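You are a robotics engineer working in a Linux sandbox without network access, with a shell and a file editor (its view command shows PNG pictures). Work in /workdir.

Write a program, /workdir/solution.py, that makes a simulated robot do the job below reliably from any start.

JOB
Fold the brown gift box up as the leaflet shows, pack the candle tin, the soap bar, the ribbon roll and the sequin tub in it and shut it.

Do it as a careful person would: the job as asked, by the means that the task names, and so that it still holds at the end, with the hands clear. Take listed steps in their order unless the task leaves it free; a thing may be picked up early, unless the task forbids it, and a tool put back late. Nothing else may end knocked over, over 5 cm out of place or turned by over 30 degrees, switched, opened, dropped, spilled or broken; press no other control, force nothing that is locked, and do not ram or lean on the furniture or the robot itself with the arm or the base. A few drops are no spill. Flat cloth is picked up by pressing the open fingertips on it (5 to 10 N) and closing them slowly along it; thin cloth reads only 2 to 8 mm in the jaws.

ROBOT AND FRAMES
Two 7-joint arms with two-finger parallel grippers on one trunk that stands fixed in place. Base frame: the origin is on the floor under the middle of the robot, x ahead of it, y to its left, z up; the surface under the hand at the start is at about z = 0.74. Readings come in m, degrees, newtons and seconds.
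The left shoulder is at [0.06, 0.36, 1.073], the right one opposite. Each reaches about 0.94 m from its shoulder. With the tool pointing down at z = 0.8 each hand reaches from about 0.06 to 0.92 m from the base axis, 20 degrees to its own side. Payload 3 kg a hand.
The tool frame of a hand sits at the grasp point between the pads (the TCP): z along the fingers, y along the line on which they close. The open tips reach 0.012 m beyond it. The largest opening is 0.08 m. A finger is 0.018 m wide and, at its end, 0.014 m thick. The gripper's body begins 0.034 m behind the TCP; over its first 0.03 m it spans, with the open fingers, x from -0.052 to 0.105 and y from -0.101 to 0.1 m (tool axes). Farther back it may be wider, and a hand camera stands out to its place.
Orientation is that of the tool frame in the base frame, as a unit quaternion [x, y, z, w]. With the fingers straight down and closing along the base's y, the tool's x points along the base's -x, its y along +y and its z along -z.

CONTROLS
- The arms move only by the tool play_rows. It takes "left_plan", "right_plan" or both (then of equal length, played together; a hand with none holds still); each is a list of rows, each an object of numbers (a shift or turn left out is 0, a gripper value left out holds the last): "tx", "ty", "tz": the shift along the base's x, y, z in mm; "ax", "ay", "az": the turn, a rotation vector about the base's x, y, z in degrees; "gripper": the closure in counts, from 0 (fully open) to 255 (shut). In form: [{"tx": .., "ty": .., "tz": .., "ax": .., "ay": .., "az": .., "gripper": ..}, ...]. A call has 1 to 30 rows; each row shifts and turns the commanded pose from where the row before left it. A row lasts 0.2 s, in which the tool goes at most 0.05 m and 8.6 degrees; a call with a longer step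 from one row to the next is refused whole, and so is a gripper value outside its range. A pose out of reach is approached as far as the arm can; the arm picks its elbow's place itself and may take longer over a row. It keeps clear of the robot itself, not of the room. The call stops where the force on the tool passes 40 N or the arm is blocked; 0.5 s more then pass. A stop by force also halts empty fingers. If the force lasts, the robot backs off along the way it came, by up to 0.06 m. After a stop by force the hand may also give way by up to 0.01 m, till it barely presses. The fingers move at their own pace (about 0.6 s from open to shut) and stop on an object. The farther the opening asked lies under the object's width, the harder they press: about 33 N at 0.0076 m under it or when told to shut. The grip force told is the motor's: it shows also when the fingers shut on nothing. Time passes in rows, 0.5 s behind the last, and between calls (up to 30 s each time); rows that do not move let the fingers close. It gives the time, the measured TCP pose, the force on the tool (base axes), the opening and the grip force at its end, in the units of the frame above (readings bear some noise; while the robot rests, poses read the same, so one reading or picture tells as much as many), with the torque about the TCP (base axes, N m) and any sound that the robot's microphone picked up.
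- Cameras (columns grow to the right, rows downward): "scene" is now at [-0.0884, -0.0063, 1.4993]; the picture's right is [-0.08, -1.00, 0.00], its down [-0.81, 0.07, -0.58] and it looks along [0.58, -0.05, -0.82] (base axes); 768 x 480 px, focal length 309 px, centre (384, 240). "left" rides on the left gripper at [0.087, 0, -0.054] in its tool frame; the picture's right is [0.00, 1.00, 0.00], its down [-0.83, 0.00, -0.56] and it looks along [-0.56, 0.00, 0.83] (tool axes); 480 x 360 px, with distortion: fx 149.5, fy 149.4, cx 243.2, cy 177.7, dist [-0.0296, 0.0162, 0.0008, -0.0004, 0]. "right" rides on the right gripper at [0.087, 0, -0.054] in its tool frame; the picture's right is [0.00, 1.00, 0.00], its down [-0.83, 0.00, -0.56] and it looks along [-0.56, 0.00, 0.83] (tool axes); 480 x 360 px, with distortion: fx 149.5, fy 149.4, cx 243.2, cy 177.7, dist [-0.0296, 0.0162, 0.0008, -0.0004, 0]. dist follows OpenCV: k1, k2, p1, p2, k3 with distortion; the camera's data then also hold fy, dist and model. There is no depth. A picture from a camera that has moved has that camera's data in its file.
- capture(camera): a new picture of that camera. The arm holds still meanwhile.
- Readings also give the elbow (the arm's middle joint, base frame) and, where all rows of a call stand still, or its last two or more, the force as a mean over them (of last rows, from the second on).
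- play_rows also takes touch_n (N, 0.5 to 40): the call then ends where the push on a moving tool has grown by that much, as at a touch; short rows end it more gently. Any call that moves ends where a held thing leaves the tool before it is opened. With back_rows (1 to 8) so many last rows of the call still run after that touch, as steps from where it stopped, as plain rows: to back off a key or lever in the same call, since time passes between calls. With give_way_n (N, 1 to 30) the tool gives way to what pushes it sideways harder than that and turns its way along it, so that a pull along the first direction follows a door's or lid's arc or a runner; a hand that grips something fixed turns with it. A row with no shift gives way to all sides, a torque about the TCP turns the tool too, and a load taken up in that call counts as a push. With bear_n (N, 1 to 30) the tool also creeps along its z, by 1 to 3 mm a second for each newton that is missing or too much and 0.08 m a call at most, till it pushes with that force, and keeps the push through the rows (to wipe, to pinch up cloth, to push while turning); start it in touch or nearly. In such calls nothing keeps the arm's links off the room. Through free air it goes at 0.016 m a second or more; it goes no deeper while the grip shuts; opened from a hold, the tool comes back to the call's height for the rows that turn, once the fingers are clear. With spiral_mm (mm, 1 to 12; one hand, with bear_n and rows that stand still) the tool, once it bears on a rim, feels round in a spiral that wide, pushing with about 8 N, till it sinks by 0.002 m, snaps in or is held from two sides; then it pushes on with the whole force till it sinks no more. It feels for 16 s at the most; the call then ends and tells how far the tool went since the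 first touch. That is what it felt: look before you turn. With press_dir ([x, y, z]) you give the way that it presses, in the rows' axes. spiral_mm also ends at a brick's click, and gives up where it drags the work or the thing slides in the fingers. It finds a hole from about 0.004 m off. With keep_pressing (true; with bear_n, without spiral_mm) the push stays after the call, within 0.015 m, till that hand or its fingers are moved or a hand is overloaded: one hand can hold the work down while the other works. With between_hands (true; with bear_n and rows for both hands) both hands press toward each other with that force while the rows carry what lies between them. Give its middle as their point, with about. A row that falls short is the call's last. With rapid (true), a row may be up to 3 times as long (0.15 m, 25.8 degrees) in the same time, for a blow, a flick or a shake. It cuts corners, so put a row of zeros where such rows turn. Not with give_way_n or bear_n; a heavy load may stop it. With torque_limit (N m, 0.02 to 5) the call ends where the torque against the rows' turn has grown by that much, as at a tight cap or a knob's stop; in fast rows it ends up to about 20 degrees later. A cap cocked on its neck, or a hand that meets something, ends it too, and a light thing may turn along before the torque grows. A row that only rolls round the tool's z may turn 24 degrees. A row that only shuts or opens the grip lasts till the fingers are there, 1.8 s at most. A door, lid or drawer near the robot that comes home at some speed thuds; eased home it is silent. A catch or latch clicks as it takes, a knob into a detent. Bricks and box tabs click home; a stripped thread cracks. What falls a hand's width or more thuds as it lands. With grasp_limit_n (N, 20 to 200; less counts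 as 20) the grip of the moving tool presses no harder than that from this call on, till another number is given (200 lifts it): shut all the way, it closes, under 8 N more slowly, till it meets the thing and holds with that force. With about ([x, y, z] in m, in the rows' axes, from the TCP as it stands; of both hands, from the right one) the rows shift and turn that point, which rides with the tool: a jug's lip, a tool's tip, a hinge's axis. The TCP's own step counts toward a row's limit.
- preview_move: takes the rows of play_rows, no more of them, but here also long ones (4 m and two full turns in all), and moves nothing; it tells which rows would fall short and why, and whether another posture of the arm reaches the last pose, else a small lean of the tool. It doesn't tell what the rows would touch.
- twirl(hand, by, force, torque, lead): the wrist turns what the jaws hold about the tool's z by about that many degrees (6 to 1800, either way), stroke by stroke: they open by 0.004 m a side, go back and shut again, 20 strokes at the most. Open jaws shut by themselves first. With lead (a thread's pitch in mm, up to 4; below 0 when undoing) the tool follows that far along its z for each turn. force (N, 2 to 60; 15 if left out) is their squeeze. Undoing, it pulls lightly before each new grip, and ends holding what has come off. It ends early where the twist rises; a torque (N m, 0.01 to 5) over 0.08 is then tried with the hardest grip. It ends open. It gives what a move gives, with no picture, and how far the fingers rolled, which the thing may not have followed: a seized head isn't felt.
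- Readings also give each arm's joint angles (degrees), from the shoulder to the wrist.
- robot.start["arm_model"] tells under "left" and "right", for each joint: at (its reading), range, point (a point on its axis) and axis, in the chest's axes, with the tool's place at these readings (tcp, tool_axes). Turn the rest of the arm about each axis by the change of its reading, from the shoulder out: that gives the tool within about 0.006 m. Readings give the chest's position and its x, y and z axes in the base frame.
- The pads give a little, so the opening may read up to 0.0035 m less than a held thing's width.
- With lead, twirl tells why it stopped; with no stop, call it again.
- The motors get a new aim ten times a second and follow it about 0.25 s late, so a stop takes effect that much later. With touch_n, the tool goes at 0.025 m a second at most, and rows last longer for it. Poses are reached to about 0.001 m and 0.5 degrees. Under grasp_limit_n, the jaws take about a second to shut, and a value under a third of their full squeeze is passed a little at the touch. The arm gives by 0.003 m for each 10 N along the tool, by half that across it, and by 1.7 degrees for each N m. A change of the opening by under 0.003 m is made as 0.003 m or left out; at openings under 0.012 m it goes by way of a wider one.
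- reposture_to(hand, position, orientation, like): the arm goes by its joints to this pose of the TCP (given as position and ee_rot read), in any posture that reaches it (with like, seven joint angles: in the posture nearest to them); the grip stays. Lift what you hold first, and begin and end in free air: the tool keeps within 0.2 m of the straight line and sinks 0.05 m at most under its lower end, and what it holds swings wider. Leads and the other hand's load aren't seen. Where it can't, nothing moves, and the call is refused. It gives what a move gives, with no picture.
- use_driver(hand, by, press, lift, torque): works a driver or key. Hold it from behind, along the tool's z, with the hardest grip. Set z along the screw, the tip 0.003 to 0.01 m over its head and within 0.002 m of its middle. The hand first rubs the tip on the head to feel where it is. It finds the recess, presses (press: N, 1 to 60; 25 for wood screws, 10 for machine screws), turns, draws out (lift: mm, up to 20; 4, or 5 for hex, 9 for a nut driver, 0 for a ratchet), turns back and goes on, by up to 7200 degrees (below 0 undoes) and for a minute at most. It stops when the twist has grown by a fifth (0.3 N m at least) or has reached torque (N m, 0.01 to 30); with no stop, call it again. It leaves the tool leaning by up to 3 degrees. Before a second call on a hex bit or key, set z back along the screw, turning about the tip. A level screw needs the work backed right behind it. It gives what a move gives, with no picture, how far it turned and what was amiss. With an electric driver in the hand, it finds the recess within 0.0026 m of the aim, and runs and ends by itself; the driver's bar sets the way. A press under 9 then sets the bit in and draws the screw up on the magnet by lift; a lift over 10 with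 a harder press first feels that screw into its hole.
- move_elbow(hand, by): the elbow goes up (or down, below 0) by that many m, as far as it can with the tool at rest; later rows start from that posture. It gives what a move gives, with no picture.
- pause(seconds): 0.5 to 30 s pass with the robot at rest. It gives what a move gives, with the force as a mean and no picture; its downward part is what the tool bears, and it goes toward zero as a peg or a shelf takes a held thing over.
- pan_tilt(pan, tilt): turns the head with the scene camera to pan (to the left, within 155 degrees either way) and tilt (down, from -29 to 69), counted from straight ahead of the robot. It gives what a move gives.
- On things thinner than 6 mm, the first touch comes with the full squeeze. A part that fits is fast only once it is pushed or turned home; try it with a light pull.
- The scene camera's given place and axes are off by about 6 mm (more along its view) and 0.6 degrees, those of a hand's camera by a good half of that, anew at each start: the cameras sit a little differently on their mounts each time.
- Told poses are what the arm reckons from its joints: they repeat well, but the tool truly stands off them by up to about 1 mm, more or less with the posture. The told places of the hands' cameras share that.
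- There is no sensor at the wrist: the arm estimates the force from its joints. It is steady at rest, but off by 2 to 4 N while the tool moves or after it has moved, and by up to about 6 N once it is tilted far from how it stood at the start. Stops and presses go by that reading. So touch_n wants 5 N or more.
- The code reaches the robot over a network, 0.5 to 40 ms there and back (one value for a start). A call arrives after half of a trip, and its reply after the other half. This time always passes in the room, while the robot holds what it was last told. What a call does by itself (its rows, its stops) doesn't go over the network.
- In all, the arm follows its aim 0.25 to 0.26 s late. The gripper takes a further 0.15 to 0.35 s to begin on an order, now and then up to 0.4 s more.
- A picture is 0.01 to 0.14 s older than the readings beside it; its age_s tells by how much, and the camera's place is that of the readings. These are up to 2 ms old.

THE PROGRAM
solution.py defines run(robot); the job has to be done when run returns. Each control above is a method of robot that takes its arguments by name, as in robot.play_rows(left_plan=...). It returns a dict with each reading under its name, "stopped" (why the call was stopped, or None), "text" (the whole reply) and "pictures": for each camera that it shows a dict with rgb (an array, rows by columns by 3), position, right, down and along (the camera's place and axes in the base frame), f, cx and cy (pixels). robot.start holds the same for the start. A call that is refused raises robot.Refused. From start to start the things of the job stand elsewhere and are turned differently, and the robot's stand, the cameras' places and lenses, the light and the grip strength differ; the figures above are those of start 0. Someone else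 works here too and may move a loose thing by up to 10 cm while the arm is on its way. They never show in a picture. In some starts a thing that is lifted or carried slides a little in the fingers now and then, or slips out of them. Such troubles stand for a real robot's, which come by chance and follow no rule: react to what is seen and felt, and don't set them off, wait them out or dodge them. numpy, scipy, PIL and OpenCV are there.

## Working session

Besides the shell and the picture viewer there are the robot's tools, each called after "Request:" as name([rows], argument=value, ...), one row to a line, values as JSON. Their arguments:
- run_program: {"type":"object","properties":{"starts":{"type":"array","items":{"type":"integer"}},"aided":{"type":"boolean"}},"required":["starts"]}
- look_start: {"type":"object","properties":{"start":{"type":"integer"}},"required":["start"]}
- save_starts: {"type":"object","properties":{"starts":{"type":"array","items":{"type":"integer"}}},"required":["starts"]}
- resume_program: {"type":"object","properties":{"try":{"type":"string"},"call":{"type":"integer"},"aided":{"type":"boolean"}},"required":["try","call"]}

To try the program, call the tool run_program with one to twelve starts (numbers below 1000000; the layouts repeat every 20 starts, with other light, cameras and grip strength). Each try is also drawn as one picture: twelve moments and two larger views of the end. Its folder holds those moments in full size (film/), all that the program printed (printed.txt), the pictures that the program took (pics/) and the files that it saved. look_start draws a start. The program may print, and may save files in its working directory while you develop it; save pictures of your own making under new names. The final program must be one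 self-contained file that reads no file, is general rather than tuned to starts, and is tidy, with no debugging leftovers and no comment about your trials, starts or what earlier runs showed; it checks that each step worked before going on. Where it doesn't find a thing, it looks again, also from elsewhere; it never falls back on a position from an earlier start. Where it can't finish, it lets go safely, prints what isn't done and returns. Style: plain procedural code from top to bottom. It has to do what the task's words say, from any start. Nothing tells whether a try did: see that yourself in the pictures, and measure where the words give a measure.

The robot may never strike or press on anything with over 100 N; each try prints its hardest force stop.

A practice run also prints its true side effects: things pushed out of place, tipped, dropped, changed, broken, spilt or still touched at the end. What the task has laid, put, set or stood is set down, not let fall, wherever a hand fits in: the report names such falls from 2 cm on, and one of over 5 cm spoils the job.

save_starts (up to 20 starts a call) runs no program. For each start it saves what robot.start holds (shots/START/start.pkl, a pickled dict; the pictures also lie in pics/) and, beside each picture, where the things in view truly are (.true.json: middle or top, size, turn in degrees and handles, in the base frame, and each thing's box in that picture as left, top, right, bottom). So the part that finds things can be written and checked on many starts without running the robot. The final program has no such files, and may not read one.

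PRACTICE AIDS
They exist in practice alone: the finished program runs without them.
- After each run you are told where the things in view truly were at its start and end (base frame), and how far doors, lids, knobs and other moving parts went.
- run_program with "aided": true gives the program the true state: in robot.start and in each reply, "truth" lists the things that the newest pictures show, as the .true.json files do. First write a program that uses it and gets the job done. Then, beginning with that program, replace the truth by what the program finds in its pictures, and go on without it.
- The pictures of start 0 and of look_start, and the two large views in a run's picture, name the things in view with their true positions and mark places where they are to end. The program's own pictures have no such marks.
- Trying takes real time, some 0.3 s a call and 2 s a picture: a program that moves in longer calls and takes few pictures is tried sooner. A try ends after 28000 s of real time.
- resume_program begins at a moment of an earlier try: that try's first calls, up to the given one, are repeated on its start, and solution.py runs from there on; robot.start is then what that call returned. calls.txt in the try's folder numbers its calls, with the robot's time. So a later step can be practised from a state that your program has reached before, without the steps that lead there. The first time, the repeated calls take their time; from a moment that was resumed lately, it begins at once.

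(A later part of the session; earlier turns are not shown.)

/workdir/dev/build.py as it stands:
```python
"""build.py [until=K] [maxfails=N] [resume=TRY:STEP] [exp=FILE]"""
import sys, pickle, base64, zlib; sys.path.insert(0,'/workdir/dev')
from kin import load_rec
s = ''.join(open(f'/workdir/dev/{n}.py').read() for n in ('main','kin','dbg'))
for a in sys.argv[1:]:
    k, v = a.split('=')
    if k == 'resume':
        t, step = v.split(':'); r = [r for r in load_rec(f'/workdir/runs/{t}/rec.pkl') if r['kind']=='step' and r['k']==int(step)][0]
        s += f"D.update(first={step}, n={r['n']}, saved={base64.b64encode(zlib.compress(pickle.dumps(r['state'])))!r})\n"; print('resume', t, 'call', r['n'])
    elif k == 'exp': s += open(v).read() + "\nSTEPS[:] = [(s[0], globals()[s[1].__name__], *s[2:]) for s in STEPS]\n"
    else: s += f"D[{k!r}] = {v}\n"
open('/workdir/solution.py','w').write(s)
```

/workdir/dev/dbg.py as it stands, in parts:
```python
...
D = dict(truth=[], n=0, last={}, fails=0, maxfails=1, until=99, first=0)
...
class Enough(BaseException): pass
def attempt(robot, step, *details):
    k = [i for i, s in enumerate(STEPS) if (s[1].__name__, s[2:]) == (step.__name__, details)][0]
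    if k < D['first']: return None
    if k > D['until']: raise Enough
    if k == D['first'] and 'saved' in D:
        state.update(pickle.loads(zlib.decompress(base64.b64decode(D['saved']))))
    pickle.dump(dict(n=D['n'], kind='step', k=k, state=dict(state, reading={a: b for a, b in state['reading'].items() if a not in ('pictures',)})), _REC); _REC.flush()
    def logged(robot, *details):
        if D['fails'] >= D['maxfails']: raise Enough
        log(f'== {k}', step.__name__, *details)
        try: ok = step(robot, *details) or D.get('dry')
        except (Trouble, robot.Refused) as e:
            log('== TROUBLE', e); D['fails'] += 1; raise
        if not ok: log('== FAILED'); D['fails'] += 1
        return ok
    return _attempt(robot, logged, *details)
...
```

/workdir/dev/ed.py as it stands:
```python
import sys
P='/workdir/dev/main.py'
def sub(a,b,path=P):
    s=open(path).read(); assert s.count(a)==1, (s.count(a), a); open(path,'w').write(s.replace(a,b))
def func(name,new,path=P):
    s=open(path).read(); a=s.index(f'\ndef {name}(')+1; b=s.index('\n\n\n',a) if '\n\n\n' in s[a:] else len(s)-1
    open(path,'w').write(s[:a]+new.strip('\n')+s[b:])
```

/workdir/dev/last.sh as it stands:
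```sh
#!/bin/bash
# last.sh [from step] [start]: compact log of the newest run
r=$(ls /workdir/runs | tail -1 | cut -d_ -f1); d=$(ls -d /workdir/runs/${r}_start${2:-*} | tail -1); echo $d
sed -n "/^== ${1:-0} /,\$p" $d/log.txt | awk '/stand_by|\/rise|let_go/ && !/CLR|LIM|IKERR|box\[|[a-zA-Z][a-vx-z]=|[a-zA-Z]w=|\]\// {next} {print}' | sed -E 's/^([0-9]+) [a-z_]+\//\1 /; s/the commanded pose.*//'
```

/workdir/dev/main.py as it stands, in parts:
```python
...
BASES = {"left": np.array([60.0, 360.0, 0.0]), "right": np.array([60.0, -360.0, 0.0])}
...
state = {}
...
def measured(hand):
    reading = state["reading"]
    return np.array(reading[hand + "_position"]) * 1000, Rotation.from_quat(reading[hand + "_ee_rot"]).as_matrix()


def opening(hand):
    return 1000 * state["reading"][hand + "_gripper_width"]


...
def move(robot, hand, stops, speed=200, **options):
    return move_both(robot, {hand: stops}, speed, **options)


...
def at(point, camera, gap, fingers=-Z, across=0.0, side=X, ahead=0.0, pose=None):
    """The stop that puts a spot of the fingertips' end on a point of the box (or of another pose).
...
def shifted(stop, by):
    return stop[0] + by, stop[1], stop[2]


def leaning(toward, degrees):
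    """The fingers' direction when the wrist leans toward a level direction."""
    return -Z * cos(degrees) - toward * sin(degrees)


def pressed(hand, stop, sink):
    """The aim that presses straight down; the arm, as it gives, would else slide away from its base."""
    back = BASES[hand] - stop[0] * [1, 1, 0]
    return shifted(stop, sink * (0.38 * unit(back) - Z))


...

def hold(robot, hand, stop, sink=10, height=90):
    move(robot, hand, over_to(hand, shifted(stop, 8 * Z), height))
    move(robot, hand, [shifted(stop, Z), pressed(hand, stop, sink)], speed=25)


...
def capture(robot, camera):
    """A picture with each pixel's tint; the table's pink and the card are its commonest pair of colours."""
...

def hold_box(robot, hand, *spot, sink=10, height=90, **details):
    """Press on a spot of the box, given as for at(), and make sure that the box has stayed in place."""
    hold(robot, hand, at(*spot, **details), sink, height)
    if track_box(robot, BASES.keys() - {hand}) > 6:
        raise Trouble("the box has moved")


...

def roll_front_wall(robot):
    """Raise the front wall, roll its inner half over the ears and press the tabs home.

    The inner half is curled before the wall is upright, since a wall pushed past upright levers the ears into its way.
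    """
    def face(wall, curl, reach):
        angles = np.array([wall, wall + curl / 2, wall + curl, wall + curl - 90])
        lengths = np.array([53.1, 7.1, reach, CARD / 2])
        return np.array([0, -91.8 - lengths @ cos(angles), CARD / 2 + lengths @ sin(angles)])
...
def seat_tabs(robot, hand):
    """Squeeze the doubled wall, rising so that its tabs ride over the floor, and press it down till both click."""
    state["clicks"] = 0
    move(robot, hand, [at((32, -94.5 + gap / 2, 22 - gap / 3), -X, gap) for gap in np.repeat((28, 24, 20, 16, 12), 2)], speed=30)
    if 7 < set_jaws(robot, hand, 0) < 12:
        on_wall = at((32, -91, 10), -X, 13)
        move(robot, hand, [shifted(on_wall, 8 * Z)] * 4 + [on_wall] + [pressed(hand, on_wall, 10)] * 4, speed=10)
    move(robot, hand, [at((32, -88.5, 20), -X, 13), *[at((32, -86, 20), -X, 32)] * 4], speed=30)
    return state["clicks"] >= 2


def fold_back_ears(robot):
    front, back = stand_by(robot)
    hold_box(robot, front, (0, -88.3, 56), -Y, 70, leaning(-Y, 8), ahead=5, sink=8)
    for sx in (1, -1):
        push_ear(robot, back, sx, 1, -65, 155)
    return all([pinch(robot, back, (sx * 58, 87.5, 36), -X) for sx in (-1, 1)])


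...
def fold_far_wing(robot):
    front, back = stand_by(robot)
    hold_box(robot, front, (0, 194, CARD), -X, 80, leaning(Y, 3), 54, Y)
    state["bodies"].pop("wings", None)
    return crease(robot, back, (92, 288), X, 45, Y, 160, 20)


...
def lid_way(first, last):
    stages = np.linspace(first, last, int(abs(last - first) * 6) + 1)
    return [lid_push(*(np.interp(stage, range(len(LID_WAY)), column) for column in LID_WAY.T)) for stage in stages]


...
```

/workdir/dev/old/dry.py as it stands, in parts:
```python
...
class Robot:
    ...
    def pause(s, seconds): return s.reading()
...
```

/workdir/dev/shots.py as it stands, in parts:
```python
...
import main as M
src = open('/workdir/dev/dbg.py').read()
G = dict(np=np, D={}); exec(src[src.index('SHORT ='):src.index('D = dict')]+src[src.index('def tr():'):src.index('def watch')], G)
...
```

Request:
resume_program(try="059_start8", call=209, aided=true)

```text
start 8: the program ran to its end; ended at 386 s after 20 calls; force stops 0; side effects: none; picture: runs/061_start8/film.png
truly, at the start (base frame, m): brown gift box middle [0.542, -0.087, 0.741], turned -1.0 degrees; candle tin middle [0.615, -0.406, 0.753], turned -20.0 degrees; brown gift box inside top [0.542, -0.085, 0.743], turned -1.0 degrees; soap bar middle [0.544, -0.508, 0.752], turned -123.0 degrees; ribbon roll middle [0.587, 0.372, 0.75], turned 12.0 degrees; sequin tub middle [0.688, 0.34, 0.752], turned -95.0 degrees; brown gift box lid flap middle [0.548, 0.253, 0.741], turned to 0.0 degrees (shut 90.0, open 0.0); brown gift box lid middle [0.546, 0.144, 0.741], turned to 0.0 degrees (shut 90.0, open 0.0); brown gift box inner wall middle [0.54, -0.264, 0.741], turned to -0.0 degrees (shut 90.0, open 0.0); brown gift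 box left lid wing middle [0.433, 0.15, 0.741], turned to 0.0 degrees (shut 90.0, open 0.0); brown gift box wall top middle [0.54, -0.235, 0.741], turned to -0.0 degrees (shut 90.0, open 0.0); brown gift box front wall middle [0.541, -0.205, 0.741], turned to -0.0 degrees (shut 90.0, open 0.0); brown gift box right lid wing middle [0.659, 0.146, 0.741], turned to 0.0 degrees (shut 90.0, open 0.0); brown gift box back wall middle [0.544, 0.031, 0.741], turned to -0.0 degrees (shut 90.0, open 0.0); brown gift box left front ear middle [0.418, -0.202, 0.741], turned to -0.0 degrees (shut 90.0, open 0.0); brown gift box right front ear middle [0.664, -0.206, 0.741], turned to -0.0 degrees (shut 90.0, open 0.0)
truly, at the end (base frame, m): brown gift box middle [0.5, -0.025, 0.742], turned 0.0 degrees; candle tin middle [0.615, -0.406, 0.753], turned -20.0 degrees; brown gift box inside top [0.5, -0.024, 0.743], turned 0.0 degrees; soap bar middle [0.544, -0.508, 0.752], turned -123.0 degrees; ribbon roll middle [0.585, 0.485, 0.75], turned 13.0 degrees; sequin tub middle [0.693, 0.484, 0.752], turned -95.0 degrees; brown gift box wall top middle [0.5, -0.114, 0.795], turned to 75.0 degrees (shut 90.0, open 0.0); brown gift box inner wall middle [0.5, -0.11, 0.77], turned to 103.9 degrees (shut 90.0, open 0.0); brown gift box front wall middle [0.5, -0.117, 0.768], turned to 89.7 degrees (shut 90.0, open 0.0); brown gift box left back ear middle [0.386, 0.087, 0.768], turned to -37.0 degrees (shut 90.0, open 0.0); brown gift box back wall middle [0.5, 0.093, 0.742], turned to -0.0 degrees (shut 90.0, open 0.0); brown gift box left side middle [0.404, -0.025, 0.768], turned to 90.0 degrees (shut 90.0, open 0.0); brown gift box right side middle [0.596, -0.025, 0.768], turned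 to 90.5 degrees (shut 90.0, open 0.0); brown gift box left lid wing middle [0.388, 0.21, 0.742], turned to 0.1 degrees (shut 90.0, open 0.0); brown gift box lid middle [0.5, 0.206, 0.741], turned to 0.0 degrees (shut 90.0, open 0.0); brown gift box right back ear middle [0.613, 0.087, 0.768], turned to -35.3 degrees (shut 90.0, open 0.0)
truly, parts that move: brown gift box lid flap turns from 90 (shut) to 0 (open) degrees: 0 at the start, 0 to 0 on the way, 0 at the end; brown gift box lid turns from 90 (shut) to 0 (open) degrees: 0 at the start, 0 to 0 on the way, 0 at the end; brown gift box inner wall turns from 90 (shut) to 0 (open) degrees: -0 at the start, -0 to 110.1 on the way, 103.9 at the end; brown gift box left lid wing turns from 90 (shut) to 0 (open) degrees: 0 at the start, 0 to 0.1 on the way, 0.1 at the end; brown gift box wall top turns from 90 (shut) to 0 (open) degrees: -0 at the start, -0 to 75 on the way, 75 at the end; brown gift box front wall turns from 90 (shut) to 0 (open) degrees: -0 at the start, -0 to 90.4 on the way, 89.7 at the end; brown gift box right lid wing turns from 90 (shut) to 0 (open) degrees: 0 at the start, 0 to 0 on the way, 0 at the end; brown gift box back wall turns from 90 (shut) to 0 (open) degrees: -0 at the start, -0 to 0.9 on the way, -0 at the end
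```

```bash
cd /workdir && dev/last.sh 9 | cut -c1-200 | sed 's/roll_front_wall//'
```

```text
/workdir/runs/061_start8
== 9 
169  t=367 (hold F[0.4 1.8 21.3]) Lbe=-37 Ls=90 Rbe=-35 Rs=91 fw=90 in=109 top=70 box[0.0 -0.0 -0.1]
170  t=368 r [31.9 -89.1 27.6] F[-3.7 -1.6 6.6] w=9.3
     [0.9 1.5 21.3] [-250.0 -20.0 120.0] [441.4 77.5 754.5] [498.8 -28.6 -0.2]
171  t=370 r [31.9 -89.1 27.6] F[-3.7 -1.9 7.2] w=9.3 top=71
     [0.6 1.4 21.1] [-210.0 -50.0 120.0] [441.4 77.5 754.5] [499.2 -28.6 -0.1]
172  t=371 r [32.0 -89.0 27.8] F[-3.0 0.5 -0.5] w=9.3
     [0.3 2.0 21.5] [-270.0 -30.0 110.0] [441.5 77.5 754.5] [499.2 -28.6 -0.1]
173  t=372 r [32.2 -88.5 30.7] F[-3.6 2.0 -3.6] w=9.3
     [0.3 2.2 21.5] [-400.0 -40.0 170.0] [441.5 77.6 754.8] [499.1 -28.6 0.0]
174  t=373 r [32.6 -88.9 27.3] F[-2.7 -0.1 5.8] w=9.3
     [1.4 1.4 20.3] [-200.0 0.0 250.0] [441.5 77.6 754.5] [499.1 -28.6 0.0]
175  t=374 r [32.6 -88.9 27.3] F[-1.2 5.2 2.2] w=9.3
     [1.4 1.5 20.7] [-200.0 30.0 290.0] [441.5 77.5 754.5] [499.1 -28.6 0.0]
176  t=375 r [32.3 -89.2 27.3] F[-2.8 8.6 5.2] w=9.3
     [1.5 0.9 20.1] [-180.0 10.0 220.0] [441.5 77.4 754.5] [499.2 -28.6 -0.1]
177  t=376 r [32.0 -89.8 27.4] F[-3.1 12.0 3.3] w=9.3
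     [2.1 0.0 20.1] [-230.0 60.0 130.0] [441.7 76.9 754.5] [499.2 -29.3 -0.2]
178  t=378 r [31.7 -90.8 27.6] F[-4.5 13.4 1.6] w=9.3
     [2.7 -1.2 20.7] [-270.0 70.0 50.0] [441.7 76.2 754.5] [498.8 -30.2 -0.4]
179  t=379 r [31.2 -92.3 27.5] F[-5.9 17.8 2.4] w=9.3 (hold F[2.8 -5.5 19.0]) box[0.8 -3.2 -0.4]
     [2.8 -5.5 19.0] [-200.0 -30.0 -30.0] [442.0 75.0 754.5] [498.8 -31.7 -0.5]
180  t=380 r [30.7 -94.4 27.5] F[-7.3 21.2 2.2] w=9.3
     [2.5 -9.1 18.7] [-170.0 -140.0 -120.0] [442.1 73.4 754.6] [498.6 -33.5 -0.9]
181  t=382 r [33.6 -88.8 27.5] F[-1.9 -9.7 4.2] w=9.3 (hold F[-0.8 1.8 23.1]) box[2.0 -0.3 0.3] CLR 19 8.25 8.10
     [-0.8 1.8 23.1] [-270.0 -310.0 270.0] [441.8 77.4 754.4] [500.0 -28.8 0.2]
== FAILED
183 rise t=383 l [-60.1 108.7 119.9] F[-0.9 1.2 -1.4] w=80.0 (hold F[0.3 -2.4 2.7]) top=72 box[2.1 3.9 0.1]
184 set_jaws t=385 r [33.0 -85.1 27.3] F[0.1 -0.7 -1.7] w=49.3 in=104 top=75
== end {'top': 75.0, 'in': 103.9, 'fw': 89.7, 'Lbe': -37.0, 'bw': -0.0, 'Ls': 90.0, 'Rs': 90.5, 'Lw': 0.1, 'lid': 0.0, 'Rbe': -35.3}
```

```bash
cd /workdir && dev/py - <<'E'
from ed import *
sub("def hold(robot, hand, stop, sink=10, height=90):","def hold(robot, hand, stop, sink, height):")
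sub("def hold_box(robot, hand, *spot, sink=10,","def hold_box(robot, hand, *spot, sink=7.5,")
sub("""        on_wall = at((32, -91, 10), -X, 13)
        move(robot, hand, [shifted(on_wall, 8 * Z)] * 4 + [on_wall] + [pressed(hand, on_wall, 10)] * 4, speed=10)
""","""        press = [pressed(hand, at((32, y, 10), -X, 13), sink) for y, sink in ((-92, -7), (-92.5, 3), (-94.5, 5), (-91, 10))]
        move(robot, hand, press + press[-1:] * 4, speed=10)
""")
E
python3 dev/build.py resume=052_start8:9 until=13
```

```text
resume 052_start8 call 168
```

Request:
resume_program(try="052_start8", call=168, aided=true)

```text
start 8: the program ran to its end; ended at 576 s after 152 calls; force stops 0; side effects: fair box lid is still touched; picture: runs/062_start8/film.png
truly, at the start (base frame, m): brown gift box middle [0.542, -0.087, 0.741], turned -1.0 degrees; candle tin middle [0.615, -0.406, 0.753], turned -20.0 degrees; brown gift box inside top [0.542, -0.085, 0.743], turned -1.0 degrees; soap bar middle [0.544, -0.508, 0.752], turned -123.0 degrees; ribbon roll middle [0.587, 0.372, 0.75], turned 12.0 degrees; sequin tub middle [0.688, 0.34, 0.752], turned -95.0 degrees; brown gift box lid flap middle [0.548, 0.253, 0.741], turned to 0.0 degrees (shut 90.0, open 0.0); brown gift box lid middle [0.546, 0.144, 0.741], turned to 0.0 degrees (shut 90.0, open 0.0); brown gift box inner wall middle [0.54, -0.264, 0.741], turned to -0.0 degrees (shut 90.0, open 0.0); brown gift box left lid wing middle [0.433, 0.15, 0.741], turned to 0.0 degrees (shut 90.0, open 0.0); brown gift box wall top middle [0.54, -0.235, 0.741], turned to -0.0 degrees (shut 90.0, open 0.0); brown gift box front wall middle [0.541, -0.205, 0.741], turned to -0.0 degrees (shut 90.0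, open 0.0); brown gift box right lid wing middle [0.659, 0.146, 0.741], turned to 0.0 degrees (shut 90.0, open 0.0); brown gift box back wall middle [0.544, 0.031, 0.741], turned to -0.0 degrees (shut 90.0, open 0.0); brown gift box left front ear middle [0.418, -0.202, 0.741], turned to -0.0 degrees (shut 90.0, open 0.0); brown gift box right front ear middle [0.664, -0.206, 0.741], turned to -0.0 degrees (shut 90.0, open 0.0)
truly, at the end (base frame, m): brown gift box middle [0.503, -0.028, 0.742], turned 1.0 degrees; candle tin middle [0.615, -0.406, 0.753], turned -20.0 degrees; brown gift box inside top [0.503, -0.026, 0.743], turned 1.0 degrees; soap bar middle [0.544, -0.508, 0.752], turned -123.0 degrees; ribbon roll middle [0.585, 0.485, 0.75], turned 13.0 degrees; sequin tub middle [0.693, 0.484, 0.752], turned -95.0 degrees; brown gift box back wall middle [0.5, 0.09, 0.741], turned to -0.0 degrees (shut 90.0, open 0.0); brown gift box left back ear middle [0.434, 0.059, 0.768], turned to 89.5 degrees (shut 90.0, open 0.0); brown gift box right back ear middle [0.568, 0.062, 0.768], turned to 89.8 degrees (shut 90.0, open 0.0); brown gift box lid middle [0.498, 0.203, 0.741], turned to 0.0 degrees (shut 90.0, open 0.0); brown gift box lid flap middle [0.496, 0.294, 0.763], turned to 78.3 degrees (shut 90.0, open 0.0); brown gift box right lid wing middle [0.59, 0.209, 0.762], turned to 88.7 degrees (shut 90.0, open 0.0); brown gift box left lid wing middle [0.405, 0.204, 0.762], turned to 86.8 degrees (shut 90.0, open 0.0); brown gift box left side middle [0.407, -0.03, 0.768], turned to 90.0 degrees (shut 90.0, open 0.0); brown gift box right side middle [0.599, -0.026, 0.768], turned to 90.4 degrees (shut 90.0, open 0.0); brown gift box inner wall middle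 [0.505, -0.113, 0.769], turned to 90.2 degrees (shut 90.0, open 0.0)
truly, parts that move: brown gift box lid flap turns from 90 (shut) to 0 (open) degrees: 0 at the start, 0 to 134.1 on the way, 78.3 at the end; brown gift box lid turns from 90 (shut) to 0 (open) degrees: 0 at the start, -0.9 to 0.1 on the way, 0 at the end; brown gift box inner wall turns from 90 (shut) to 0 (open) degrees: -0 at the start, -0 to 109 on the way, 90.2 at the end; brown gift box left lid wing turns from 90 (shut) to 0 (open) degrees: 0 at the start, 0 to 153 on the way, 86.8 at the end; brown gift box wall top turns from 90 (shut) to 0 (open) degrees: -0 at the start, -0 to 97.2 on the way, 89 at the end; brown gift box front wall turns from 90 (shut) to 0 (open) degrees: -0 at the start, -0 to 89.9 on the way, 89.5 at the end; brown gift box right lid wing turns from 90 (shut) to 0 (open) degrees: 0 at the start, 0 to 153.1 on the way, 88.7 at the end; brown gift box back wall turns from 90 (shut) to 0 (open) degrees: -0 at the start, -0.5 to 0.7 on the way, -0 at the end
```

```bash
cd /workdir && dev/last.sh 9 | cut -c1-200 | awk '$1+0>204 || $1+0==0'
```

```text
/workdir/runs/062_start8
== 9 roll_front_wall
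  track moved 0.9 pose [498.0 -28.2 -0.1] err [-0.7 0.3 0.2] Rfe=88
  track moved 0.1 pose [497.9 -28.2 -0.2] err [-0.6 0.2 0.0] Lbe=-37 Rfe=88
205 roll_front_wall t=356 r [31.4 -78.5 30.3] F[1.4 2.3 2.2] w=29.1 in=56
206 seat_tabs t=359 r [30.5 -86.6 30.2] F[-1.8 4.5 -2.1] w=16.6 in=92 top=77
207 set_jaws t=360 r [31.6 -89.4 29.7] F[-1.0 -1.0 -2.0] w=9.3 (hold F[1.4 -0.4 14.6]) fw=90 in=109 top=71
208 seat_tabs t=364 r [31.7 -91.3 22.0] F[3.1 0.9 20.9] w=13.4 in=91 top=90
  !! ['heard: click, click']
209 seat_tabs t=366 r [31.1 -86.9 32.5] F[-1.4 -0.5 0.3] w=32.3
== 10 fold_back_ears
  track moved 1.3 pose [497.2 -27.2 -0.2] err [-1.0 1.2 -0.0]
218 hold t=379 r [-0.9 -84.6 76.5] F[0.2 -1.5 -0.5] w=70.1
219 hold t=380 r [0.3 -85.1 69.2] F[0.7 -1.3 20.6] w=69.8
  track moved 0.7 pose [497.7 -27.6 -0.1] err [-0.7 0.8 0.0]
221 push_ear t=384 l [144.9 92.4 47.6] F[-0.7 1.9 -0.6] w=8.0
222 push_ear t=390 l [65.3 57.9 48.1] F[-1.7 0.4 1.0] w=0.0 Rbe=159
223 push_ear t=392 l [65.3 57.9 48.1] F[-1.6 0.3 0.5] w=0.0
224 push_ear t=394 l [64.8 116.9 90.0] F[-1.7 -0.0 -0.1] w=0.0 Rbe=90
225 push_ear t=397 l [-144.9 91.9 47.7] F[-2.9 2.3 0.3] w=0.0
226 push_ear t=403 l [-66.3 57.7 47.6] F[0.4 2.4 -0.3] w=0.0 Lbe=160
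227 push_ear t=405 l [-66.3 57.7 47.6] F[0.5 2.4 -0.5] w=0.0
228 push_ear t=407 l [-65.9 117.0 90.0] F[-1.3 1.8 -1.4] w=0.0 Lbe=91
229 pinch t=411 l [-58.5 87.8 47.5] F[-1.4 0.6 -0.3] w=55.7
230 set_jaws t=414 l [-58.7 87.7 47.6] F[-1.2 -1.0 -0.3] w=2.6 Lbe=90
231 set_jaws t=415 l [-58.9 87.8 47.8] F[-1.8 -0.0 -0.6] w=39.4
233 pinch t=418 l [58.3 87.2 47.9] F[-1.8 1.9 -0.1] w=55.4
234 set_jaws t=421 l [58.4 87.4 48.0] F[0.3 -0.4 -0.9] w=2.6
235 set_jaws t=422 l [58.2 87.4 48.2] F[-0.7 -0.0 -0.8] w=39.4
== 11 fold_near_wing
  track moved 1.5 pose [496.4 -27.7 -0.3] err [-0.9 1.1 -0.0]
245 hold t=436 l [-0.4 310.7 25.9] F[-1.7 -0.6 0.1] w=79.4
246 hold t=437 l [-0.4 311.1 17.4] F[1.8 -5.2 19.1] w=79.0
  track moved 0.6 pose [496.0 -27.5 -0.3] err [-1.3 1.3 -0.1]
248 lift_edge t=442 r [-158.0 201.8 18.9] F[-2.7 -2.0 -0.5] w=0.0
249 lift_edge t=443 r [-158.6 201.6 4.5] F[-0.5 -1.2 1.3] w=0.0
250 lift_edge t=445 r [-148.6 201.5 4.8] F[-2.8 -2.7 1.6] w=0.0
251 lift_edge t=445 r [-146.8 201.5 4.8] F[-8.8 -4.4 2.8] w=0.0
252 lift_edge t=450 r [-125.1 200.7 41.4] F[-4.3 0.1 0.2] w=0.0 (hold F[4.3 -0.9 18.4]) Lw=56 flap=2 box[10.7 0.3 1.5]
253 crease t=456 r [-71.4 201.3 29.4] F[0.2 1.5 4.4] w=0.0 Lw=153
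254 crease t=459 r [-71.4 201.2 29.3] F[-0.1 1.5 4.3] w=0.0
255 crease t=461 r [-115.2 199.5 89.4] F[0.9 -0.6 -1.3] w=0.0 Lw=90
256 pinch t=462 r [-92.1 201.2 40.8] F[-0.3 -1.7 0.5] w=56.3
257 set_jaws t=466 r [-89.4 201.4 41.6] F[3.6 -0.7 1.8] w=2.6 Lw=88 box[6.3 0.0 0.9]
258 set_jaws t=467 r [-91.6 201.0 41.2] F[-0.8 -0.5 -1.9] w=39.7 Lw=87
== 12 fold_far_wing
  track moved 7.1 pose [501.1 -26.7 0.7] err [-0.7 0.8 -0.0] Lw=87
268 hold t=483 r [-0.9 139.8 26.5] F[0.6 0.2 -0.9] w=79.7
269 hold t=484 r [-0.5 139.7 17.3] F[0.6 -0.8 11.2] w=79.4
  track moved 0.2 pose [501.1 -26.8 0.7] err [-0.6 0.7 0.0] Lw=87
271 lift_edge t=488 l [160.1 281.1 20.1] F[-0.8 0.6 1.9] w=0.0
272 lift_edge t=489 l [159.4 281.2 12.9] F[-2.7 1.6 3.3] w=0.0
273 lift_edge t=490 l [149.1 281.7 13.4] F[4.4 0.4 -1.3] w=0.0 CLR 23 8.25 8.25
274 lift_edge t=491 l [147.1 282.5 13.7] F[6.7 2.4 -1.8] w=0.0 CLR 21 8.25 8.25
275 lift_edge t=494 l [141.1 283.8 31.2] F[6.9 3.1 -1.6] w=0.0 (hold F[-5.3 -2.1 12.4]) Rw=23 box[1.5 -0.3 1.2] CLR 22 8.25 8.25
276 lift_edge t=496 l [153.2 280.9 16.0] F[0.1 0.2 -0.9] w=0.0 Rw=8 CLR 23 8.25 8.25
277 lift_edge t=497 l [153.2 281.1 13.0] F[1.3 2.3 0.7] w=0.0
278 lift_edge t=498 l [148.1 281.3 13.0] F[-0.5 1.9 -0.4] w=0.0
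279 lift_edge t=498 l [144.8 281.7 14.0] F[4.2 0.9 -0.8] w=0.0 CLR 20 8.25 8.25
280 lift_edge t=499 l [142.8 282.5 14.6] F[8.4 3.5 0.3] w=0.0 Rw=10 CLR 20 8.25 8.25
281 lift_edge t=504 l [120.7 282.8 51.0] F[2.6 2.0 -3.0] w=0.0 Rw=64 box[3.6 0.7 1.8] CLR 20 8.25 8.25
282 crease t=510 l [71.5 283.7 29.3] F[0.9 -0.9 4.9] w=0.0 Rw=153 CLR 11 8.25 8.18
283 crease t=513 l [71.5 283.7 29.2] F[0.7 -1.0 4.8] w=0.0 CLR 11 8.25 8.18
284 crease t=515 l [116.6 284.0 90.6] F[-0.1 1.2 0.8] w=0.0 Rw=90 CLR 15 8.25 8.18
285 pinch t=516 l [92.4 282.8 40.8] F[-0.2 1.0 0.8] w=55.4 CLR 14 8.25 8.18
286 set_jaws t=519 l [91.2 281.6 41.4] F[-5.4 -1.0 2.7] w=2.9 (hold F[-0.3 1.0 9.6]) Rw=88 CLR 15 8.25 8.18
287 set_jaws t=520 l [91.7 281.4 41.5] F[-2.0 -0.6 -1.7] w=40.0 CLR 13 8.25 8.18
288 rise t=521 l [92.3 282.8 90.1] F[-0.9 0.6 -0.6] w=40.0 CLR 23 8.25 8.18
== 13 fold_flap
289 rise t=523 l [92.5 282.4 120.3] F[-0.3 1.8 0.7] w=40.0 r [-2.1 138.8 120.8] F[1.1 -0.7 0.6] w=79.7 CLR 15 8.25 8.10
  track moved 5.2 pose [504.1 -26.3 1.7] err [-0.7 0.8 -0.0] Lw=87
297 hold t=538 r [-0.8 142.2 26.6] F[-1.4 -0.2 0.1] w=79.7
298 hold t=539 r [-0.8 141.3 17.1] F[-1.1 -2.3 9.9] w=79.4
  track moved 0.5 pose [504.1 -26.7 1.8] err [-0.6 0.3 0.0] Lw=87
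300 lift_edge t=543 l [65.4 384.5 19.1] F[-0.9 -0.4 -0.1] w=0.0
301 lift_edge t=545 l [64.9 385.0 12.1] F[-1.7 1.7 3.7] w=0.0
302 lift_edge t=546 l [65.0 374.6 12.2] F[-1.8 6.0 0.9] w=0.0
303 lift_edge t=546 l [65.7 373.3 11.9] F[-2.1 11.3 0.9] w=0.0 box[-0.5 -1.5 -0.4]
304 lift_edge t=549 l [65.3 367.6 29.8] F[1.7 11.6 -1.9] w=0.0 (hold F[-3.3 -6.4 13.0]) flap=25
305 lift_edge t=551 l [64.4 378.7 14.5] F[-0.2 -0.8 -1.8] w=0.0 flap=8
306 lift_edge t=552 l [64.7 378.6 12.2] F[-1.5 -0.3 1.2] w=0.0
307 lift_edge t=553 l [64.9 374.1 12.3] F[-0.4 3.2 1.1] w=0.0
308 lift_edge t=554 l [64.4 371.6 12.1] F[-2.4 7.8 0.1] w=0.0
309 lift_edge t=554 l [64.6 370.5 12.2] F[-1.3 10.1 1.1] w=0.0
310 lift_edge t=559 l [65.0 347.2 49.5] F[-0.3 3.7 -2.6] w=0.0 flap=67
311 crease t=565 l [65.2 305.4 38.1] F[-3.4 3.9 1.3] w=0.0 flap=134 CLR 9 8.10 8.25
312 crease t=567 l [65.2 305.4 38.1] F[-3.5 4.1 1.1] w=0.0 CLR 11 8.10 8.25
313 crease t=569 l [64.2 341.2 88.3] F[0.5 3.2 1.1] w=0.0 flap=78 CLR 16 8.10 8.25
314 pinch t=571 l [65.8 316.9 42.5] F[-0.2 0.6 -0.6] w=55.4 CLR 8 8.10 8.25
315 set_jaws t=574 l [65.4 316.4 42.4] F[-1.1 -3.0 1.8] w=2.6 flap=89 CLR 7 8.10 8.25
316 set_jaws t=575 l [65.2 317.5 41.8] F[-0.2 -1.2 1.4] w=39.4 flap=78 CLR 7 8.10 8.25
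317 rise t=576 l [65.6 317.7 90.5] F[-1.1 1.9 0.6] w=39.4 (hold F[-0.1 -2.9 9.6]) CLR 22 8.10 8.25
== end {'bw': -0.0, 'Lbe': 89.5, 'Rbe': 89.8, 'lid': 0.0, 'flap': 78.3, 'Rw': 88.7, 'Lw': 86.8, 'Ls': 90.0, 'Rs': 90.4, 'in': 90.2, 'fw': 89.5}
```

```bash
cd /workdir && dev/py - <<'E'
from ed import *
s=open(P).read(); s=s.replace("-X, 80, leaning(Y, 3), 54, Y)","-X, 80, leaning(Y, 3), 54, Y, sink=11)").replace("ahead=5, sink=8)","ahead=5, sink=6)"); open(P,'w').write(s)
sub("    if k > D['until']: raise Enough\n","",'/workdir/dev/dbg.py')
sub("    def logged(robot, *details):\n","    if k > D['until']: raise Enough\n    def logged(robot, *details):\n",'/workdir/dev/dbg.py')
E
python3 dev/build.py resume=062_start8:13
```

```text
resume 062_start8 call 288
```

Request:
resume_program(try="062_start8", call=288, aided=true)

```text
start 8: the program ran to its end; ended at 750 s after 139 calls; force stops 0; side effects: fair sequins was dropped, not set down; sequin tub was let fall 10 cm into its place; picture: runs/063_start8/film.png
truly, at the start (base frame, m): brown gift box middle [0.542, -0.087, 0.741], turned -1.0 degrees; candle tin middle [0.615, -0.406, 0.753], turned -20.0 degrees; brown gift box inside top [0.542, -0.085, 0.743], turned -1.0 degrees; soap bar middle [0.544, -0.508, 0.752], turned -123.0 degrees; ribbon roll middle [0.587, 0.372, 0.75], turned 12.0 degrees; sequin tub middle [0.688, 0.34, 0.752], turned -95.0 degrees; brown gift box lid flap middle [0.548, 0.253, 0.741], turned to 0.0 degrees (shut 90.0, open 0.0); brown gift box lid middle [0.546, 0.144, 0.741], turned to 0.0 degrees (shut 90.0, open 0.0); brown gift box inner wall middle [0.54, -0.264, 0.741], turned to -0.0 degrees (shut 90.0, open 0.0); brown gift box left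 lid wing middle [0.433, 0.15, 0.741], turned to 0.0 degrees (shut 90.0, open 0.0); brown gift box wall top middle [0.54, -0.235, 0.741], turned to -0.0 degrees (shut 90.0, open 0.0); brown gift box front wall middle [0.541, -0.205, 0.741], turned to -0.0 degrees (shut 90.0, open 0.0); brown gift box right lid wing middle [0.659, 0.146, 0.741], turned to 0.0 degrees (shut 90.0, open 0.0); brown gift box back wall middle [0.544, 0.031, 0.741], turned to -0.0 degrees (shut 90.0, open 0.0); brown gift box left front ear middle [0.418, -0.202, 0.741], turned to -0.0 degrees (shut 90.0, open 0.0); brown gift box right front ear middle [0.664, -0.206, 0.741], turned to -0.0 degrees (shut 90.0, open 0.0)
truly, at the end (base frame, m): brown gift box middle [0.503, -0.072, 0.741], turned 2.0 degrees; candle tin middle [0.537, -0.102, 0.756], turned -18.0 degrees; brown gift box inside top [0.503, -0.07, 0.743], turned 2.0 degrees; soap bar middle [0.464, -0.101, 0.755], turned -88.0 degrees; ribbon roll middle [0.535, -0.032, 0.753], turned 16.0 degrees; sequin tub middle [0.614, 0.489, 0.752], turned -108.0 degrees; brown gift box wall top middle [0.506, -0.16, 0.794], turned to 94.8 degrees (shut 90.0, open 0.0); brown gift box front wall middle [0.506, -0.164, 0.768], turned to 89.5 degrees (shut 90.0, open 0.0); brown gift box inner wall middle [0.506, -0.157, 0.768], turned to 84.4 degrees (shut 90.0, open 0.0); brown gift box left side middle [0.406, -0.075, 0.768], turned to 90.0 degrees (shut 90.0, open 0.0); brown gift box right side middle [0.599, -0.069, 0.768], turned to 90.4 degrees (shut 90.0, open 0.0); brown gift box lid flap middle [0.492, 0.246, 0.79], turned to 79.2 degrees (shut 90.0, open 0.0); brown gift box left back ear middle [0.433, 0.014, 0.768], turned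 to 89.5 degrees (shut 90.0, open 0.0); brown gift box right back ear middle [0.567, 0.018, 0.768], turned to 89.8 degrees (shut 90.0, open 0.0); brown gift box right lid wing middle [0.587, 0.162, 0.78], turned to 89.9 degrees (shut 90.0, open 0.0); brown gift box back wall middle [0.499, 0.046, 0.746], turned to 9.4 degrees (shut 90.0, open 0.0)
truly, parts that move: brown gift box lid flap turns from 90 (shut) to 0 (open) degrees: 0 at the start, 0 to 135.6 on the way, 79.2 at the end; brown gift box lid turns from 90 (shut) to 0 (open) degrees: 0 at the start, -3.5 to 3.3 on the way, -3.5 at the end; brown gift box inner wall turns from 90 (shut) to 0 (open) degrees: -0 at the start, -0 to 109 on the way, 84.4 at the end; brown gift box left lid wing turns from 90 (shut) to 0 (open) degrees: 0 at the start, 0 to 153 on the way, 86.8 at the end; brown gift box wall top turns from 90 (shut) to 0 (open) degrees: -0 at the start, -0 to 97.2 on the way, 94.8 at the end; brown gift box front wall turns from 90 (shut) to 0 (open) degrees: -0 at the start, -0 to 89.9 on the way, 89.5 at the end; brown gift box right lid wing turns from 90 (shut) to 0 (open) degrees: 0 at the start, 0 to 153.1 on the way, 89.9 at the end; brown gift box back wall turns from 90 (shut) to 0 (open) degrees: -0 at the start, -0.5 to 22.1 on the way, 9.4 at the end
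```

```bash
cd /workdir && dev/last.sh 14 | cut -c1-200
```

```text
/workdir/runs/063_start8
== 14 raise_back_wall
318 rise t=576 l [65.6 316.4 120.2] F[-1.1 0.2 1.5] w=39.4 r [-3.5 136.9 119.1] F[-0.0 -1.1 -0.6] w=79.7 CLR 2 8.10 8.25
  track moved 3.8 pose [501.7 -28.1 1.4] err [-0.8 1.3 -0.0] Lw=87 flap=79
326 hold t=593 r [0.4 -95.9 77.0] F[0.9 1.2 -3.2] w=69.8
327 hold t=594 r [-0.4 -96.8 69.8] F[1.1 -0.2 23.7] w=69.8
  track moved 0.5 pose [502.0 -27.7 1.4] err [-0.4 1.8 -0.2] Lw=87 flap=79
329 raise_back_wall t=597 l [91.4 273.6 36.6] F[-3.2 0.3 1.0] w=29.8
330 set_jaws t=600 l [91.3 273.5 37.7] F[-1.1 -1.0 2.0] w=2.9 Rw=90
331 raise_back_wall t=606 l [91.4 241.3 111.1] F[-0.5 -2.3 1.2] w=2.9 (hold F[1.0 3.2 18.3]) bw=22 in=84 lid=3 top=95
332 set_jaws t=607 l [91.7 241.6 111.3] F[0.7 -0.6 0.9] w=29.8 bw=16 lid=-1
333 raise_back_wall t=613 l [-1.7 368.4 130.1] F[-1.2 0.5 1.5] w=0.0
334 raise_back_wall t=614 l [-2.1 368.3 23.1] F[-0.8 1.9 0.1] w=0.0
335 raise_back_wall t=621 l [-4.0 109.1 203.2] F[-2.1 1.7 1.0] w=0.0 (hold F[0.7 1.8 -2.8]) bw=14 box[0.8 -44.4 0.5]
336 raise_back_wall t=628 l [-1.8 227.4 179.1] F[-2.0 2.8 1.3] w=0.0
337 raise_back_wall t=631 l [-1.0 368.8 23.0] F[-0.2 0.2 -0.6] w=0.0
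338 open_lid t=636 l [-1.5 111.8 105.1] F[-0.3 2.3 -0.6] w=0.0
339 open_lid t=643 l [-1.8 185.4 35.6] F[-0.3 1.4 -1.0] w=0.0 bw=9 lid=-4
340 open_lid t=644 l [-1.2 169.7 66.2] F[-0.8 3.1 -0.1] w=0.0
== 15 pack candle tin
  track moved 43.5 pose [501.9 -71.0 1.5] err [-0.8 1.1 -0.3] Lw=87 flap=79 in=84 lid=-4 top=95
349 grip t=660 r [103.0 -337.1 87.0] F[-0.9 0.2 0.7] w=79.7
  spot candle tin True [614.6 -404.6 91.1] err [-0.4 1.4]
351 grip t=662 r [103.8 -336.4 44.3] F[-0.7 0.8 0.0] w=72.6
  spot candle tin True [614.1 -404.1 43.9] err [-0.9 1.9]
353 grip t=663 r [102.8 -336.0 20.5] F[-2.1 -1.6 0.2] w=72.6
354 set_jaws t=665 r [102.7 -336.0 20.6] F[-2.0 -1.7 0.3] w=53.4
355 carry t=669 r [33.7 -30.8 92.4] F[0.5 -2.1 1.1] w=53.4 cand[34.2 -31.9 85.0]/0
356 set_down t=670 r [34.1 -30.4 36.9] F[0.9 -0.3 -0.9] w=53.4 cand[34.2 -31.9 30.0]/0
357 set_down t=671 r [33.9 -30.5 23.3] F[-0.7 -0.5 0.8] w=53.4 cand[34.2 -31.9 16.0]/0
  !! ["stopped in row 1 (right hand): the force on the tool changed by as much as was asked; 
358 set_jaws t=672 r [33.9 -30.5 23.3] F[-0.7 -0.5 0.9] w=61.4
360 set_jaws t=674 r [33.8 -30.8 89.7] F[-0.8 -0.4 1.0] w=79.4
  spot candle tin True [536.2 -100.0 134.1] err [-0.8 2.0]
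== 16 pack soap bar
  track moved 0.6 pose [502.0 -70.8 1.7] err [-0.8 1.1 -0.1] Lw=87 bw=9 flap=79 in=84 lid=-4 top=95
370 grip t=684 r [28.6 -437.2 86.8] F[-1.4 -0.5 1.9] w=79.4
  spot soap bar True [542.9 -508.2 56.7] err [-1.1 -0.2 -0.3]
372 grip t=685 r [27.4 -438.9 44.4] F[-0.6 -0.8 0.2] w=62.7
  spot soap bar True [542.6 -507.6 56.8] err [-1.4 0.4 -0.2]
374 grip t=686 r [27.7 -438.5 20.5] F[0.3 -0.4 0.8] w=62.7
375 set_jaws t=688 r [27.8 -438.5 20.6] F[0.3 -0.7 0.7] w=43.8
376 carry t=692 r [-38.9 -29.7 91.5] F[-0.6 -0.8 -0.9] w=43.8 soap[-38.9 -29.0 83.0]/0
377 set_down t=694 r [-38.2 -29.8 37.0] F[-0.8 -1.0 -0.6] w=43.8 soap[-38.9 -29.0 29.0]/0
378 set_down t=695 r [-38.5 -30.3 23.5] F[-1.3 0.5 1.1] w=43.8 soap[-38.9 -29.0 15.0]/0
  !! ["stopped in row 1 (right hand): the force on the tool changed by as much as was asked; 
379 set_jaws t=696 r [-38.6 -30.3 23.5] F[-1.4 0.5 1.5] w=51.8
381 set_jaws t=699 r [-39.1 -30.3 89.7] F[-0.8 -0.2 0.4] w=79.7
  spot soap bar True [462.9 -98.2 91.6] err [-1.1 2.8 -0.4]
== 17 pack ribbon roll
  track moved 0.2 pose [501.9 -70.8 1.7] err [-0.9 1.2 -0.1] Lw=87 bw=9 flap=79 in=84 lid=-4 top=95
391 grip t=709 l [99.0 552.7 88.1] F[-0.8 -1.6 -1.0] w=79.7
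  spot ribbon roll True [584.8 485.2 91.4] err [-0.2 0.2]
393 grip t=710 l [99.3 553.0 44.7] F[-0.6 -0.2 -0.7] w=61.4
  spot ribbon roll True [584.7 484.2 92.3] err [-0.3 -0.8]
395 grip t=712 l [99.2 552.3 20.9] F[0.4 2.3 0.1] w=61.4
396 set_jaws t=714 l [99.3 552.3 20.9] F[0.3 2.4 0.1] w=41.0
397 carry t=720 l [33.3 37.5 125.7] F[-0.7 0.6 -0.4] w=41.0 ribb[33.3 37.8 115.0]/0
398 set_down t=721 l [33.9 37.3 37.7] F[-0.6 2.1 -0.2] w=41.0 ribb[34.2 36.7 27.0]/0
399 set_down t=723 l [33.4 37.5 23.8] F[-1.0 1.3 -0.7] w=41.0 ribb[34.3 37.7 13.0]/0
400 set_jaws t=724 l [33.6 37.5 23.6] F[0.2 0.8 -0.7] w=49.0
402 set_jaws t=726 l [33.3 37.4 90.5] F[-0.3 -0.1 -1.2] w=80.0
  spot ribbon roll True [534.7 -33.7 93.5] err [-0.3 -1.7]
== 18 pack sequin tub
  track moved 0.8 pose [502.2 -70.7 1.5] err [-0.6 1.2 -0.3] Lw=87 bw=9 flap=79 in=84 lid=-4 top=95
412 grip t=737 l [204.3 549.4 87.3] F[-0.3 1.3 0.6] w=80.0
  spot sequin tub True [692.9 483.3 60.7] err [-0.1 -0.7]
414 grip t=739 l [204.7 549.0 44.3] F[-1.3 0.9 0.7] w=61.8
  spot sequin tub True [692.7 482.4 106.3] err [-0.3 -1.6]
416 grip t=741 l [204.1 548.5 20.6] F[-1.4 2.7 -1.1] w=61.8
417 set_jaws t=742 l [203.9 548.8 20.5] F[-0.2 2.6 -0.4] w=42.9
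418 carry t=745 l [147.4 520.9 124.3] F[-2.4 2.0 -0.5] w=20.2 sequ[126.2 556.6 12.0]/0
  !! ['heard: thud', 'stopped in row 8 (left hand): the held thing left the tool; 
== FAILED
== end {'top': 94.8, 'fw': 89.5, 'in': 84.4, 'Ls': 90.0, 'Rs': 90.4, 'flap': 79.2, 'Lbe': 89.5, 'Rbe': 89.8, 'Rw': 89.9, 'bw': 9.4}
```

```bash
cd /workdir && ls runs/063_start8/film; grep -l "^raise" runs/*/log.txt; f=$(grep -l "^raise" runs/*/log.txt | tail -1); grep -A22 "^at wing" $f | sed -E 's/(Lbe|Rbe|Ls|Rs|fw|in|top|Lfe|Rfe)=[-0-9]+ //g; s/t=[0-9.]+ //' | cut -c1-170; sed -n 125,160p dev/old/fold.py
```

```text
00_295s.png
01_329s.png
02_348s.png
03_390s.png
04_436s.png
05_461s.png
06_515s.png
07_542s.png
08_606s.png
09_677s.png
10_714s.png
11_750s.png
runs/032_start8/log.txt
runs/033_start8/log.txt
runs/040_start8/log.txt
at wing l [-89.9 274.   35.3] F[-1.2  2.2  0.6] w=30.1 Lw=89 Rw=89 flap=76 | box [-0.3 -0.2  2. ] -2 0
pinched l [-90.5 274.1  35.8] F[-3.6  3.7 -0.1] w=2.9 Lw=90 Rw=89 flap=76 | box [ 0.7 -0.2  2. ] -2 0
raise l [-90.3 144.9 177.3] F[-3.6  4.3 -0.9] w=2.9 Lw=91 Rw=89 bw=56 flap=76 lid=8 | box [ 0.7 -0.2  2. ] -2 0
back l [-89.6 241.4 109.8] F[1.  1.2 1.7] w=2.9 Lw=90 Rw=89 bw=22 flap=76 lid=5 | box [ 0.7 -1.2  1. ] -3 0
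open l [-90.  241.6 109.5] F[0.9 1.8 0.6] w=29.8 Lw=89 Rw=89 bw=17 flap=76 | box [ 0.7 -0.2  1. ] -3 0
off l [-90.7 241.5 169. ] F[-0.2  0.6 -1.3] w=29.8 Lw=89 Rw=89 bw=17 flap=76 | box [ 0.7 -0.2  1. ] -3 0
behind l [  1.2 370.   20.5] F[-1.1  0.2  0.2] w=0.0 Lw=89 Rw=89 bw=17 flap=76 | box [ 0.7 -0.2  2. ] -3 0
push l [  1.7 310.8  79.9] F[-2.1  0.1  0.1] w=0.0 Lw=89 Rw=89 bw=22 flap=76 | box [ 0.7 -0.2  2. ] -3 0
push l [  1.8 238.9 170.9] F[-1.1  2.1  1.4] w=0.0 Lw=89 Rw=89 bw=47 flap=76 lid=6 | box [ 0.7 -0.2  2. ] -3 0
push l [  1.3 170.8 203.1] F[-0.2  3.3 -0.5] w=0.0 Lw=89 Rw=89 bw=64 flap=76 lid=9 | box [ 0.7 -1.2  4. ] -3 1
push l [  1.4  69.2 190.4] F[-2.1  1.7  0.6] w=0.0 Lw=89 Rw=89 bw=90 flap=76 lid=16 | box [ 0.7 -0.2  2. ] -3 0
dwell l [  1.8  69.5 190.6] F[-1.7  1.5  0.9] w=0.0 Lw=89 Rw=89 bw=90 flap=76 lid=16 | box [ 0.7 -0.2  2. ] -3 0
back l [  0.9 319.2  50.7] F[-0.   0.3  1.4] w=0.0 Lw=89 Rw=89 bw=37 flap=76 lid=3 | box [ 0.7 -0.2  1. ] -3 0
push l [  1.5 238.8 170.6] F[-1.3  0.9 -0.4] w=0.0 Lw=89 Rw=89 bw=49 flap=76 lid=4 | box [ 0.7 -0.2  2. ] -3 0
push l [  1.3 171.1 202.8] F[-0.9  3.5  0.8] w=0.0 Lw=89 Rw=89 bw=67 flap=76 lid=6 | box [ 0.7 -0.2  2. ] -3 0
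push l [  0.8  69.1 190.4] F[0.7 2.8 1.6] w=0.0 Lw=89 Rw=89 bw=90 flap=76 lid=17 | box [ 0.7 -0.2  2. ] -3 0
push l [  0.7  72.9 106.4] F[-1.8  0.7  2. ] w=80.0 Lw=89 Rw=89 bw=90 flap=76 lid=44 | box [ 0.7 -0.2  1. ] -3 0
push l [ 0.3 86.2 70.9] F[-2.6  1.5  2.8] w=80.0 Lw=89 Rw=89 bw=90 flap=76 lid=57 | box [ 0.7 -0.2  1. ] -3 0
push l [ 0.7 80.8 64. ] F[-0.6  2.3  3.3] w=80.0 Lw=89 Rw=89 bw=90 flap=76 lid=63 | box [ 0.7 -0.2  2. ] -3 0
straddle l [ 0.4 72.1 68.1] F[-4.   1.6  1.3] w=80.0 Lw=89 Rw=89 bw=90 flap=76 lid=64 | box [ 0.7 -0.2  2. ] -3 0
helper off l [ 1.1 72.1 67.8] F[-3.4  0.6  1.7] w=80.0 Lw=89 bw=90 flap=76 lid=64 | box [ 0.7 -1.2  1. ] -3 0
ready l [ 1.3 67.3 66. ] F[-1.7  1.2  1.3] w=80.0 Lw=89 bw=90 flap=76 lid=70 | box [-0.1 -6.2  1. ] -3 0
tuck r [   1.7 -119.3   85.8] F[ 0.5  0.8 -1.6] w=69.8 Lw=89 bw=90 flap=76 lid=70 | box [-0.1 -6.2  1. ] -2 0

# back wall, lid, distance from the lid's crease, lean, roll, opening
LID_WAY = np.array([(5, 0, 171, 45, 0, 0), (20, 2, 167, 55, 0, 0), (45, 10, 160, 55, 0, 0), (62, 14, 153, 45, 0, 0),
                    (90, 18, 135, 35, 90, 0), (90, 45, 95, 35, 90, 80), (90, 58, 62, 35, 90, 80), (90, 64, 64, 40, 90, 80)])


def lid_push(wall, lid, along, lean, roll, gap):
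    point = lid_point(0, wall, lid, along, -CARD / 2 - 8 * abs(sin(wall + lid + lean)))
    return at(point, -Y * cos(roll) - X * sin(roll), gap, leaning(Y, lean), (gap + FINGER) / 2 * sin(roll), -Y)


def lid_way(first, last):
    stages = np.linspace(first, last, int(abs(last - first) * 6) + 1)
    return [lid_push(*(np.interp(stage, range(len(LID_WAY)), column) for column in LID_WAY.T)) for stage in stages]


def straddle(lid, behind=0):
    return lid_push(90, lid, (87 * cos(104 - lid) - behind - 1) / sin(lid), 104 - lid, 90, 80)


def shut_lid(robot, hand, helper):
    back = state['frame'][1] @ Y
    move(robot, hand, over_to(hand, shifted(lid_way(0, 0)[0], 45 * back), 200)); rep('behind', hand)
    for k in range(4):
        move(robot, hand, lid_way(k, k + 1), speed=100); rep('push', hand)
    move(robot, hand, lid_way(4, 4) * 10); snap(robot, 'scene'); rep('dwell', hand)
    move(robot, hand, lid_way(4, 0.5), speed=150); snap(robot, 'scene'); rep('back', hand)
    for k in range(1, 7):
        move(robot, hand, lid_way(k, k + 1), speed=100); rep('push', hand)
    move(robot, hand, [straddle(64)], speed=30); rep('straddle', hand)
    snap(robot, hand, helper, 'scene')
    move(robot, helper, [front(-90, 59), front(-130, 62), front(-130, 76)], speed=40); rep('helper off', hand)
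    move(robot, hand, [straddle(72)], speed=60); rep('ready', hand)
    snap(robot, helper)
    for p in ((-112, 72), (-99, 63), (-86, 60)):
        move(robot, helper, [front(*p)], speed=30); rep('tuck', helper)
```

```bash
cd /workdir && cat > /tmp/e.py <<'E'
def raise_back_wall(robot):
    hand = 'left'; state['reading'] = robot.pause(seconds=0.5)
    state['aim'] = {h: (*measured(h), opening(h)) for h in BASES}; state['box'] = np.array([502.0,-27.7,1.4])
    for s in lid_way(0, 2)[:9]:
        move(robot, hand, [s], speed=100); 
        if D['n'] % 2: robot.capture(camera='scene')
E
python3 dev/build.py resume=063_start8:14 until=14 exp=/tmp/e.py
```

```text
resume 063_start8 call 317
```

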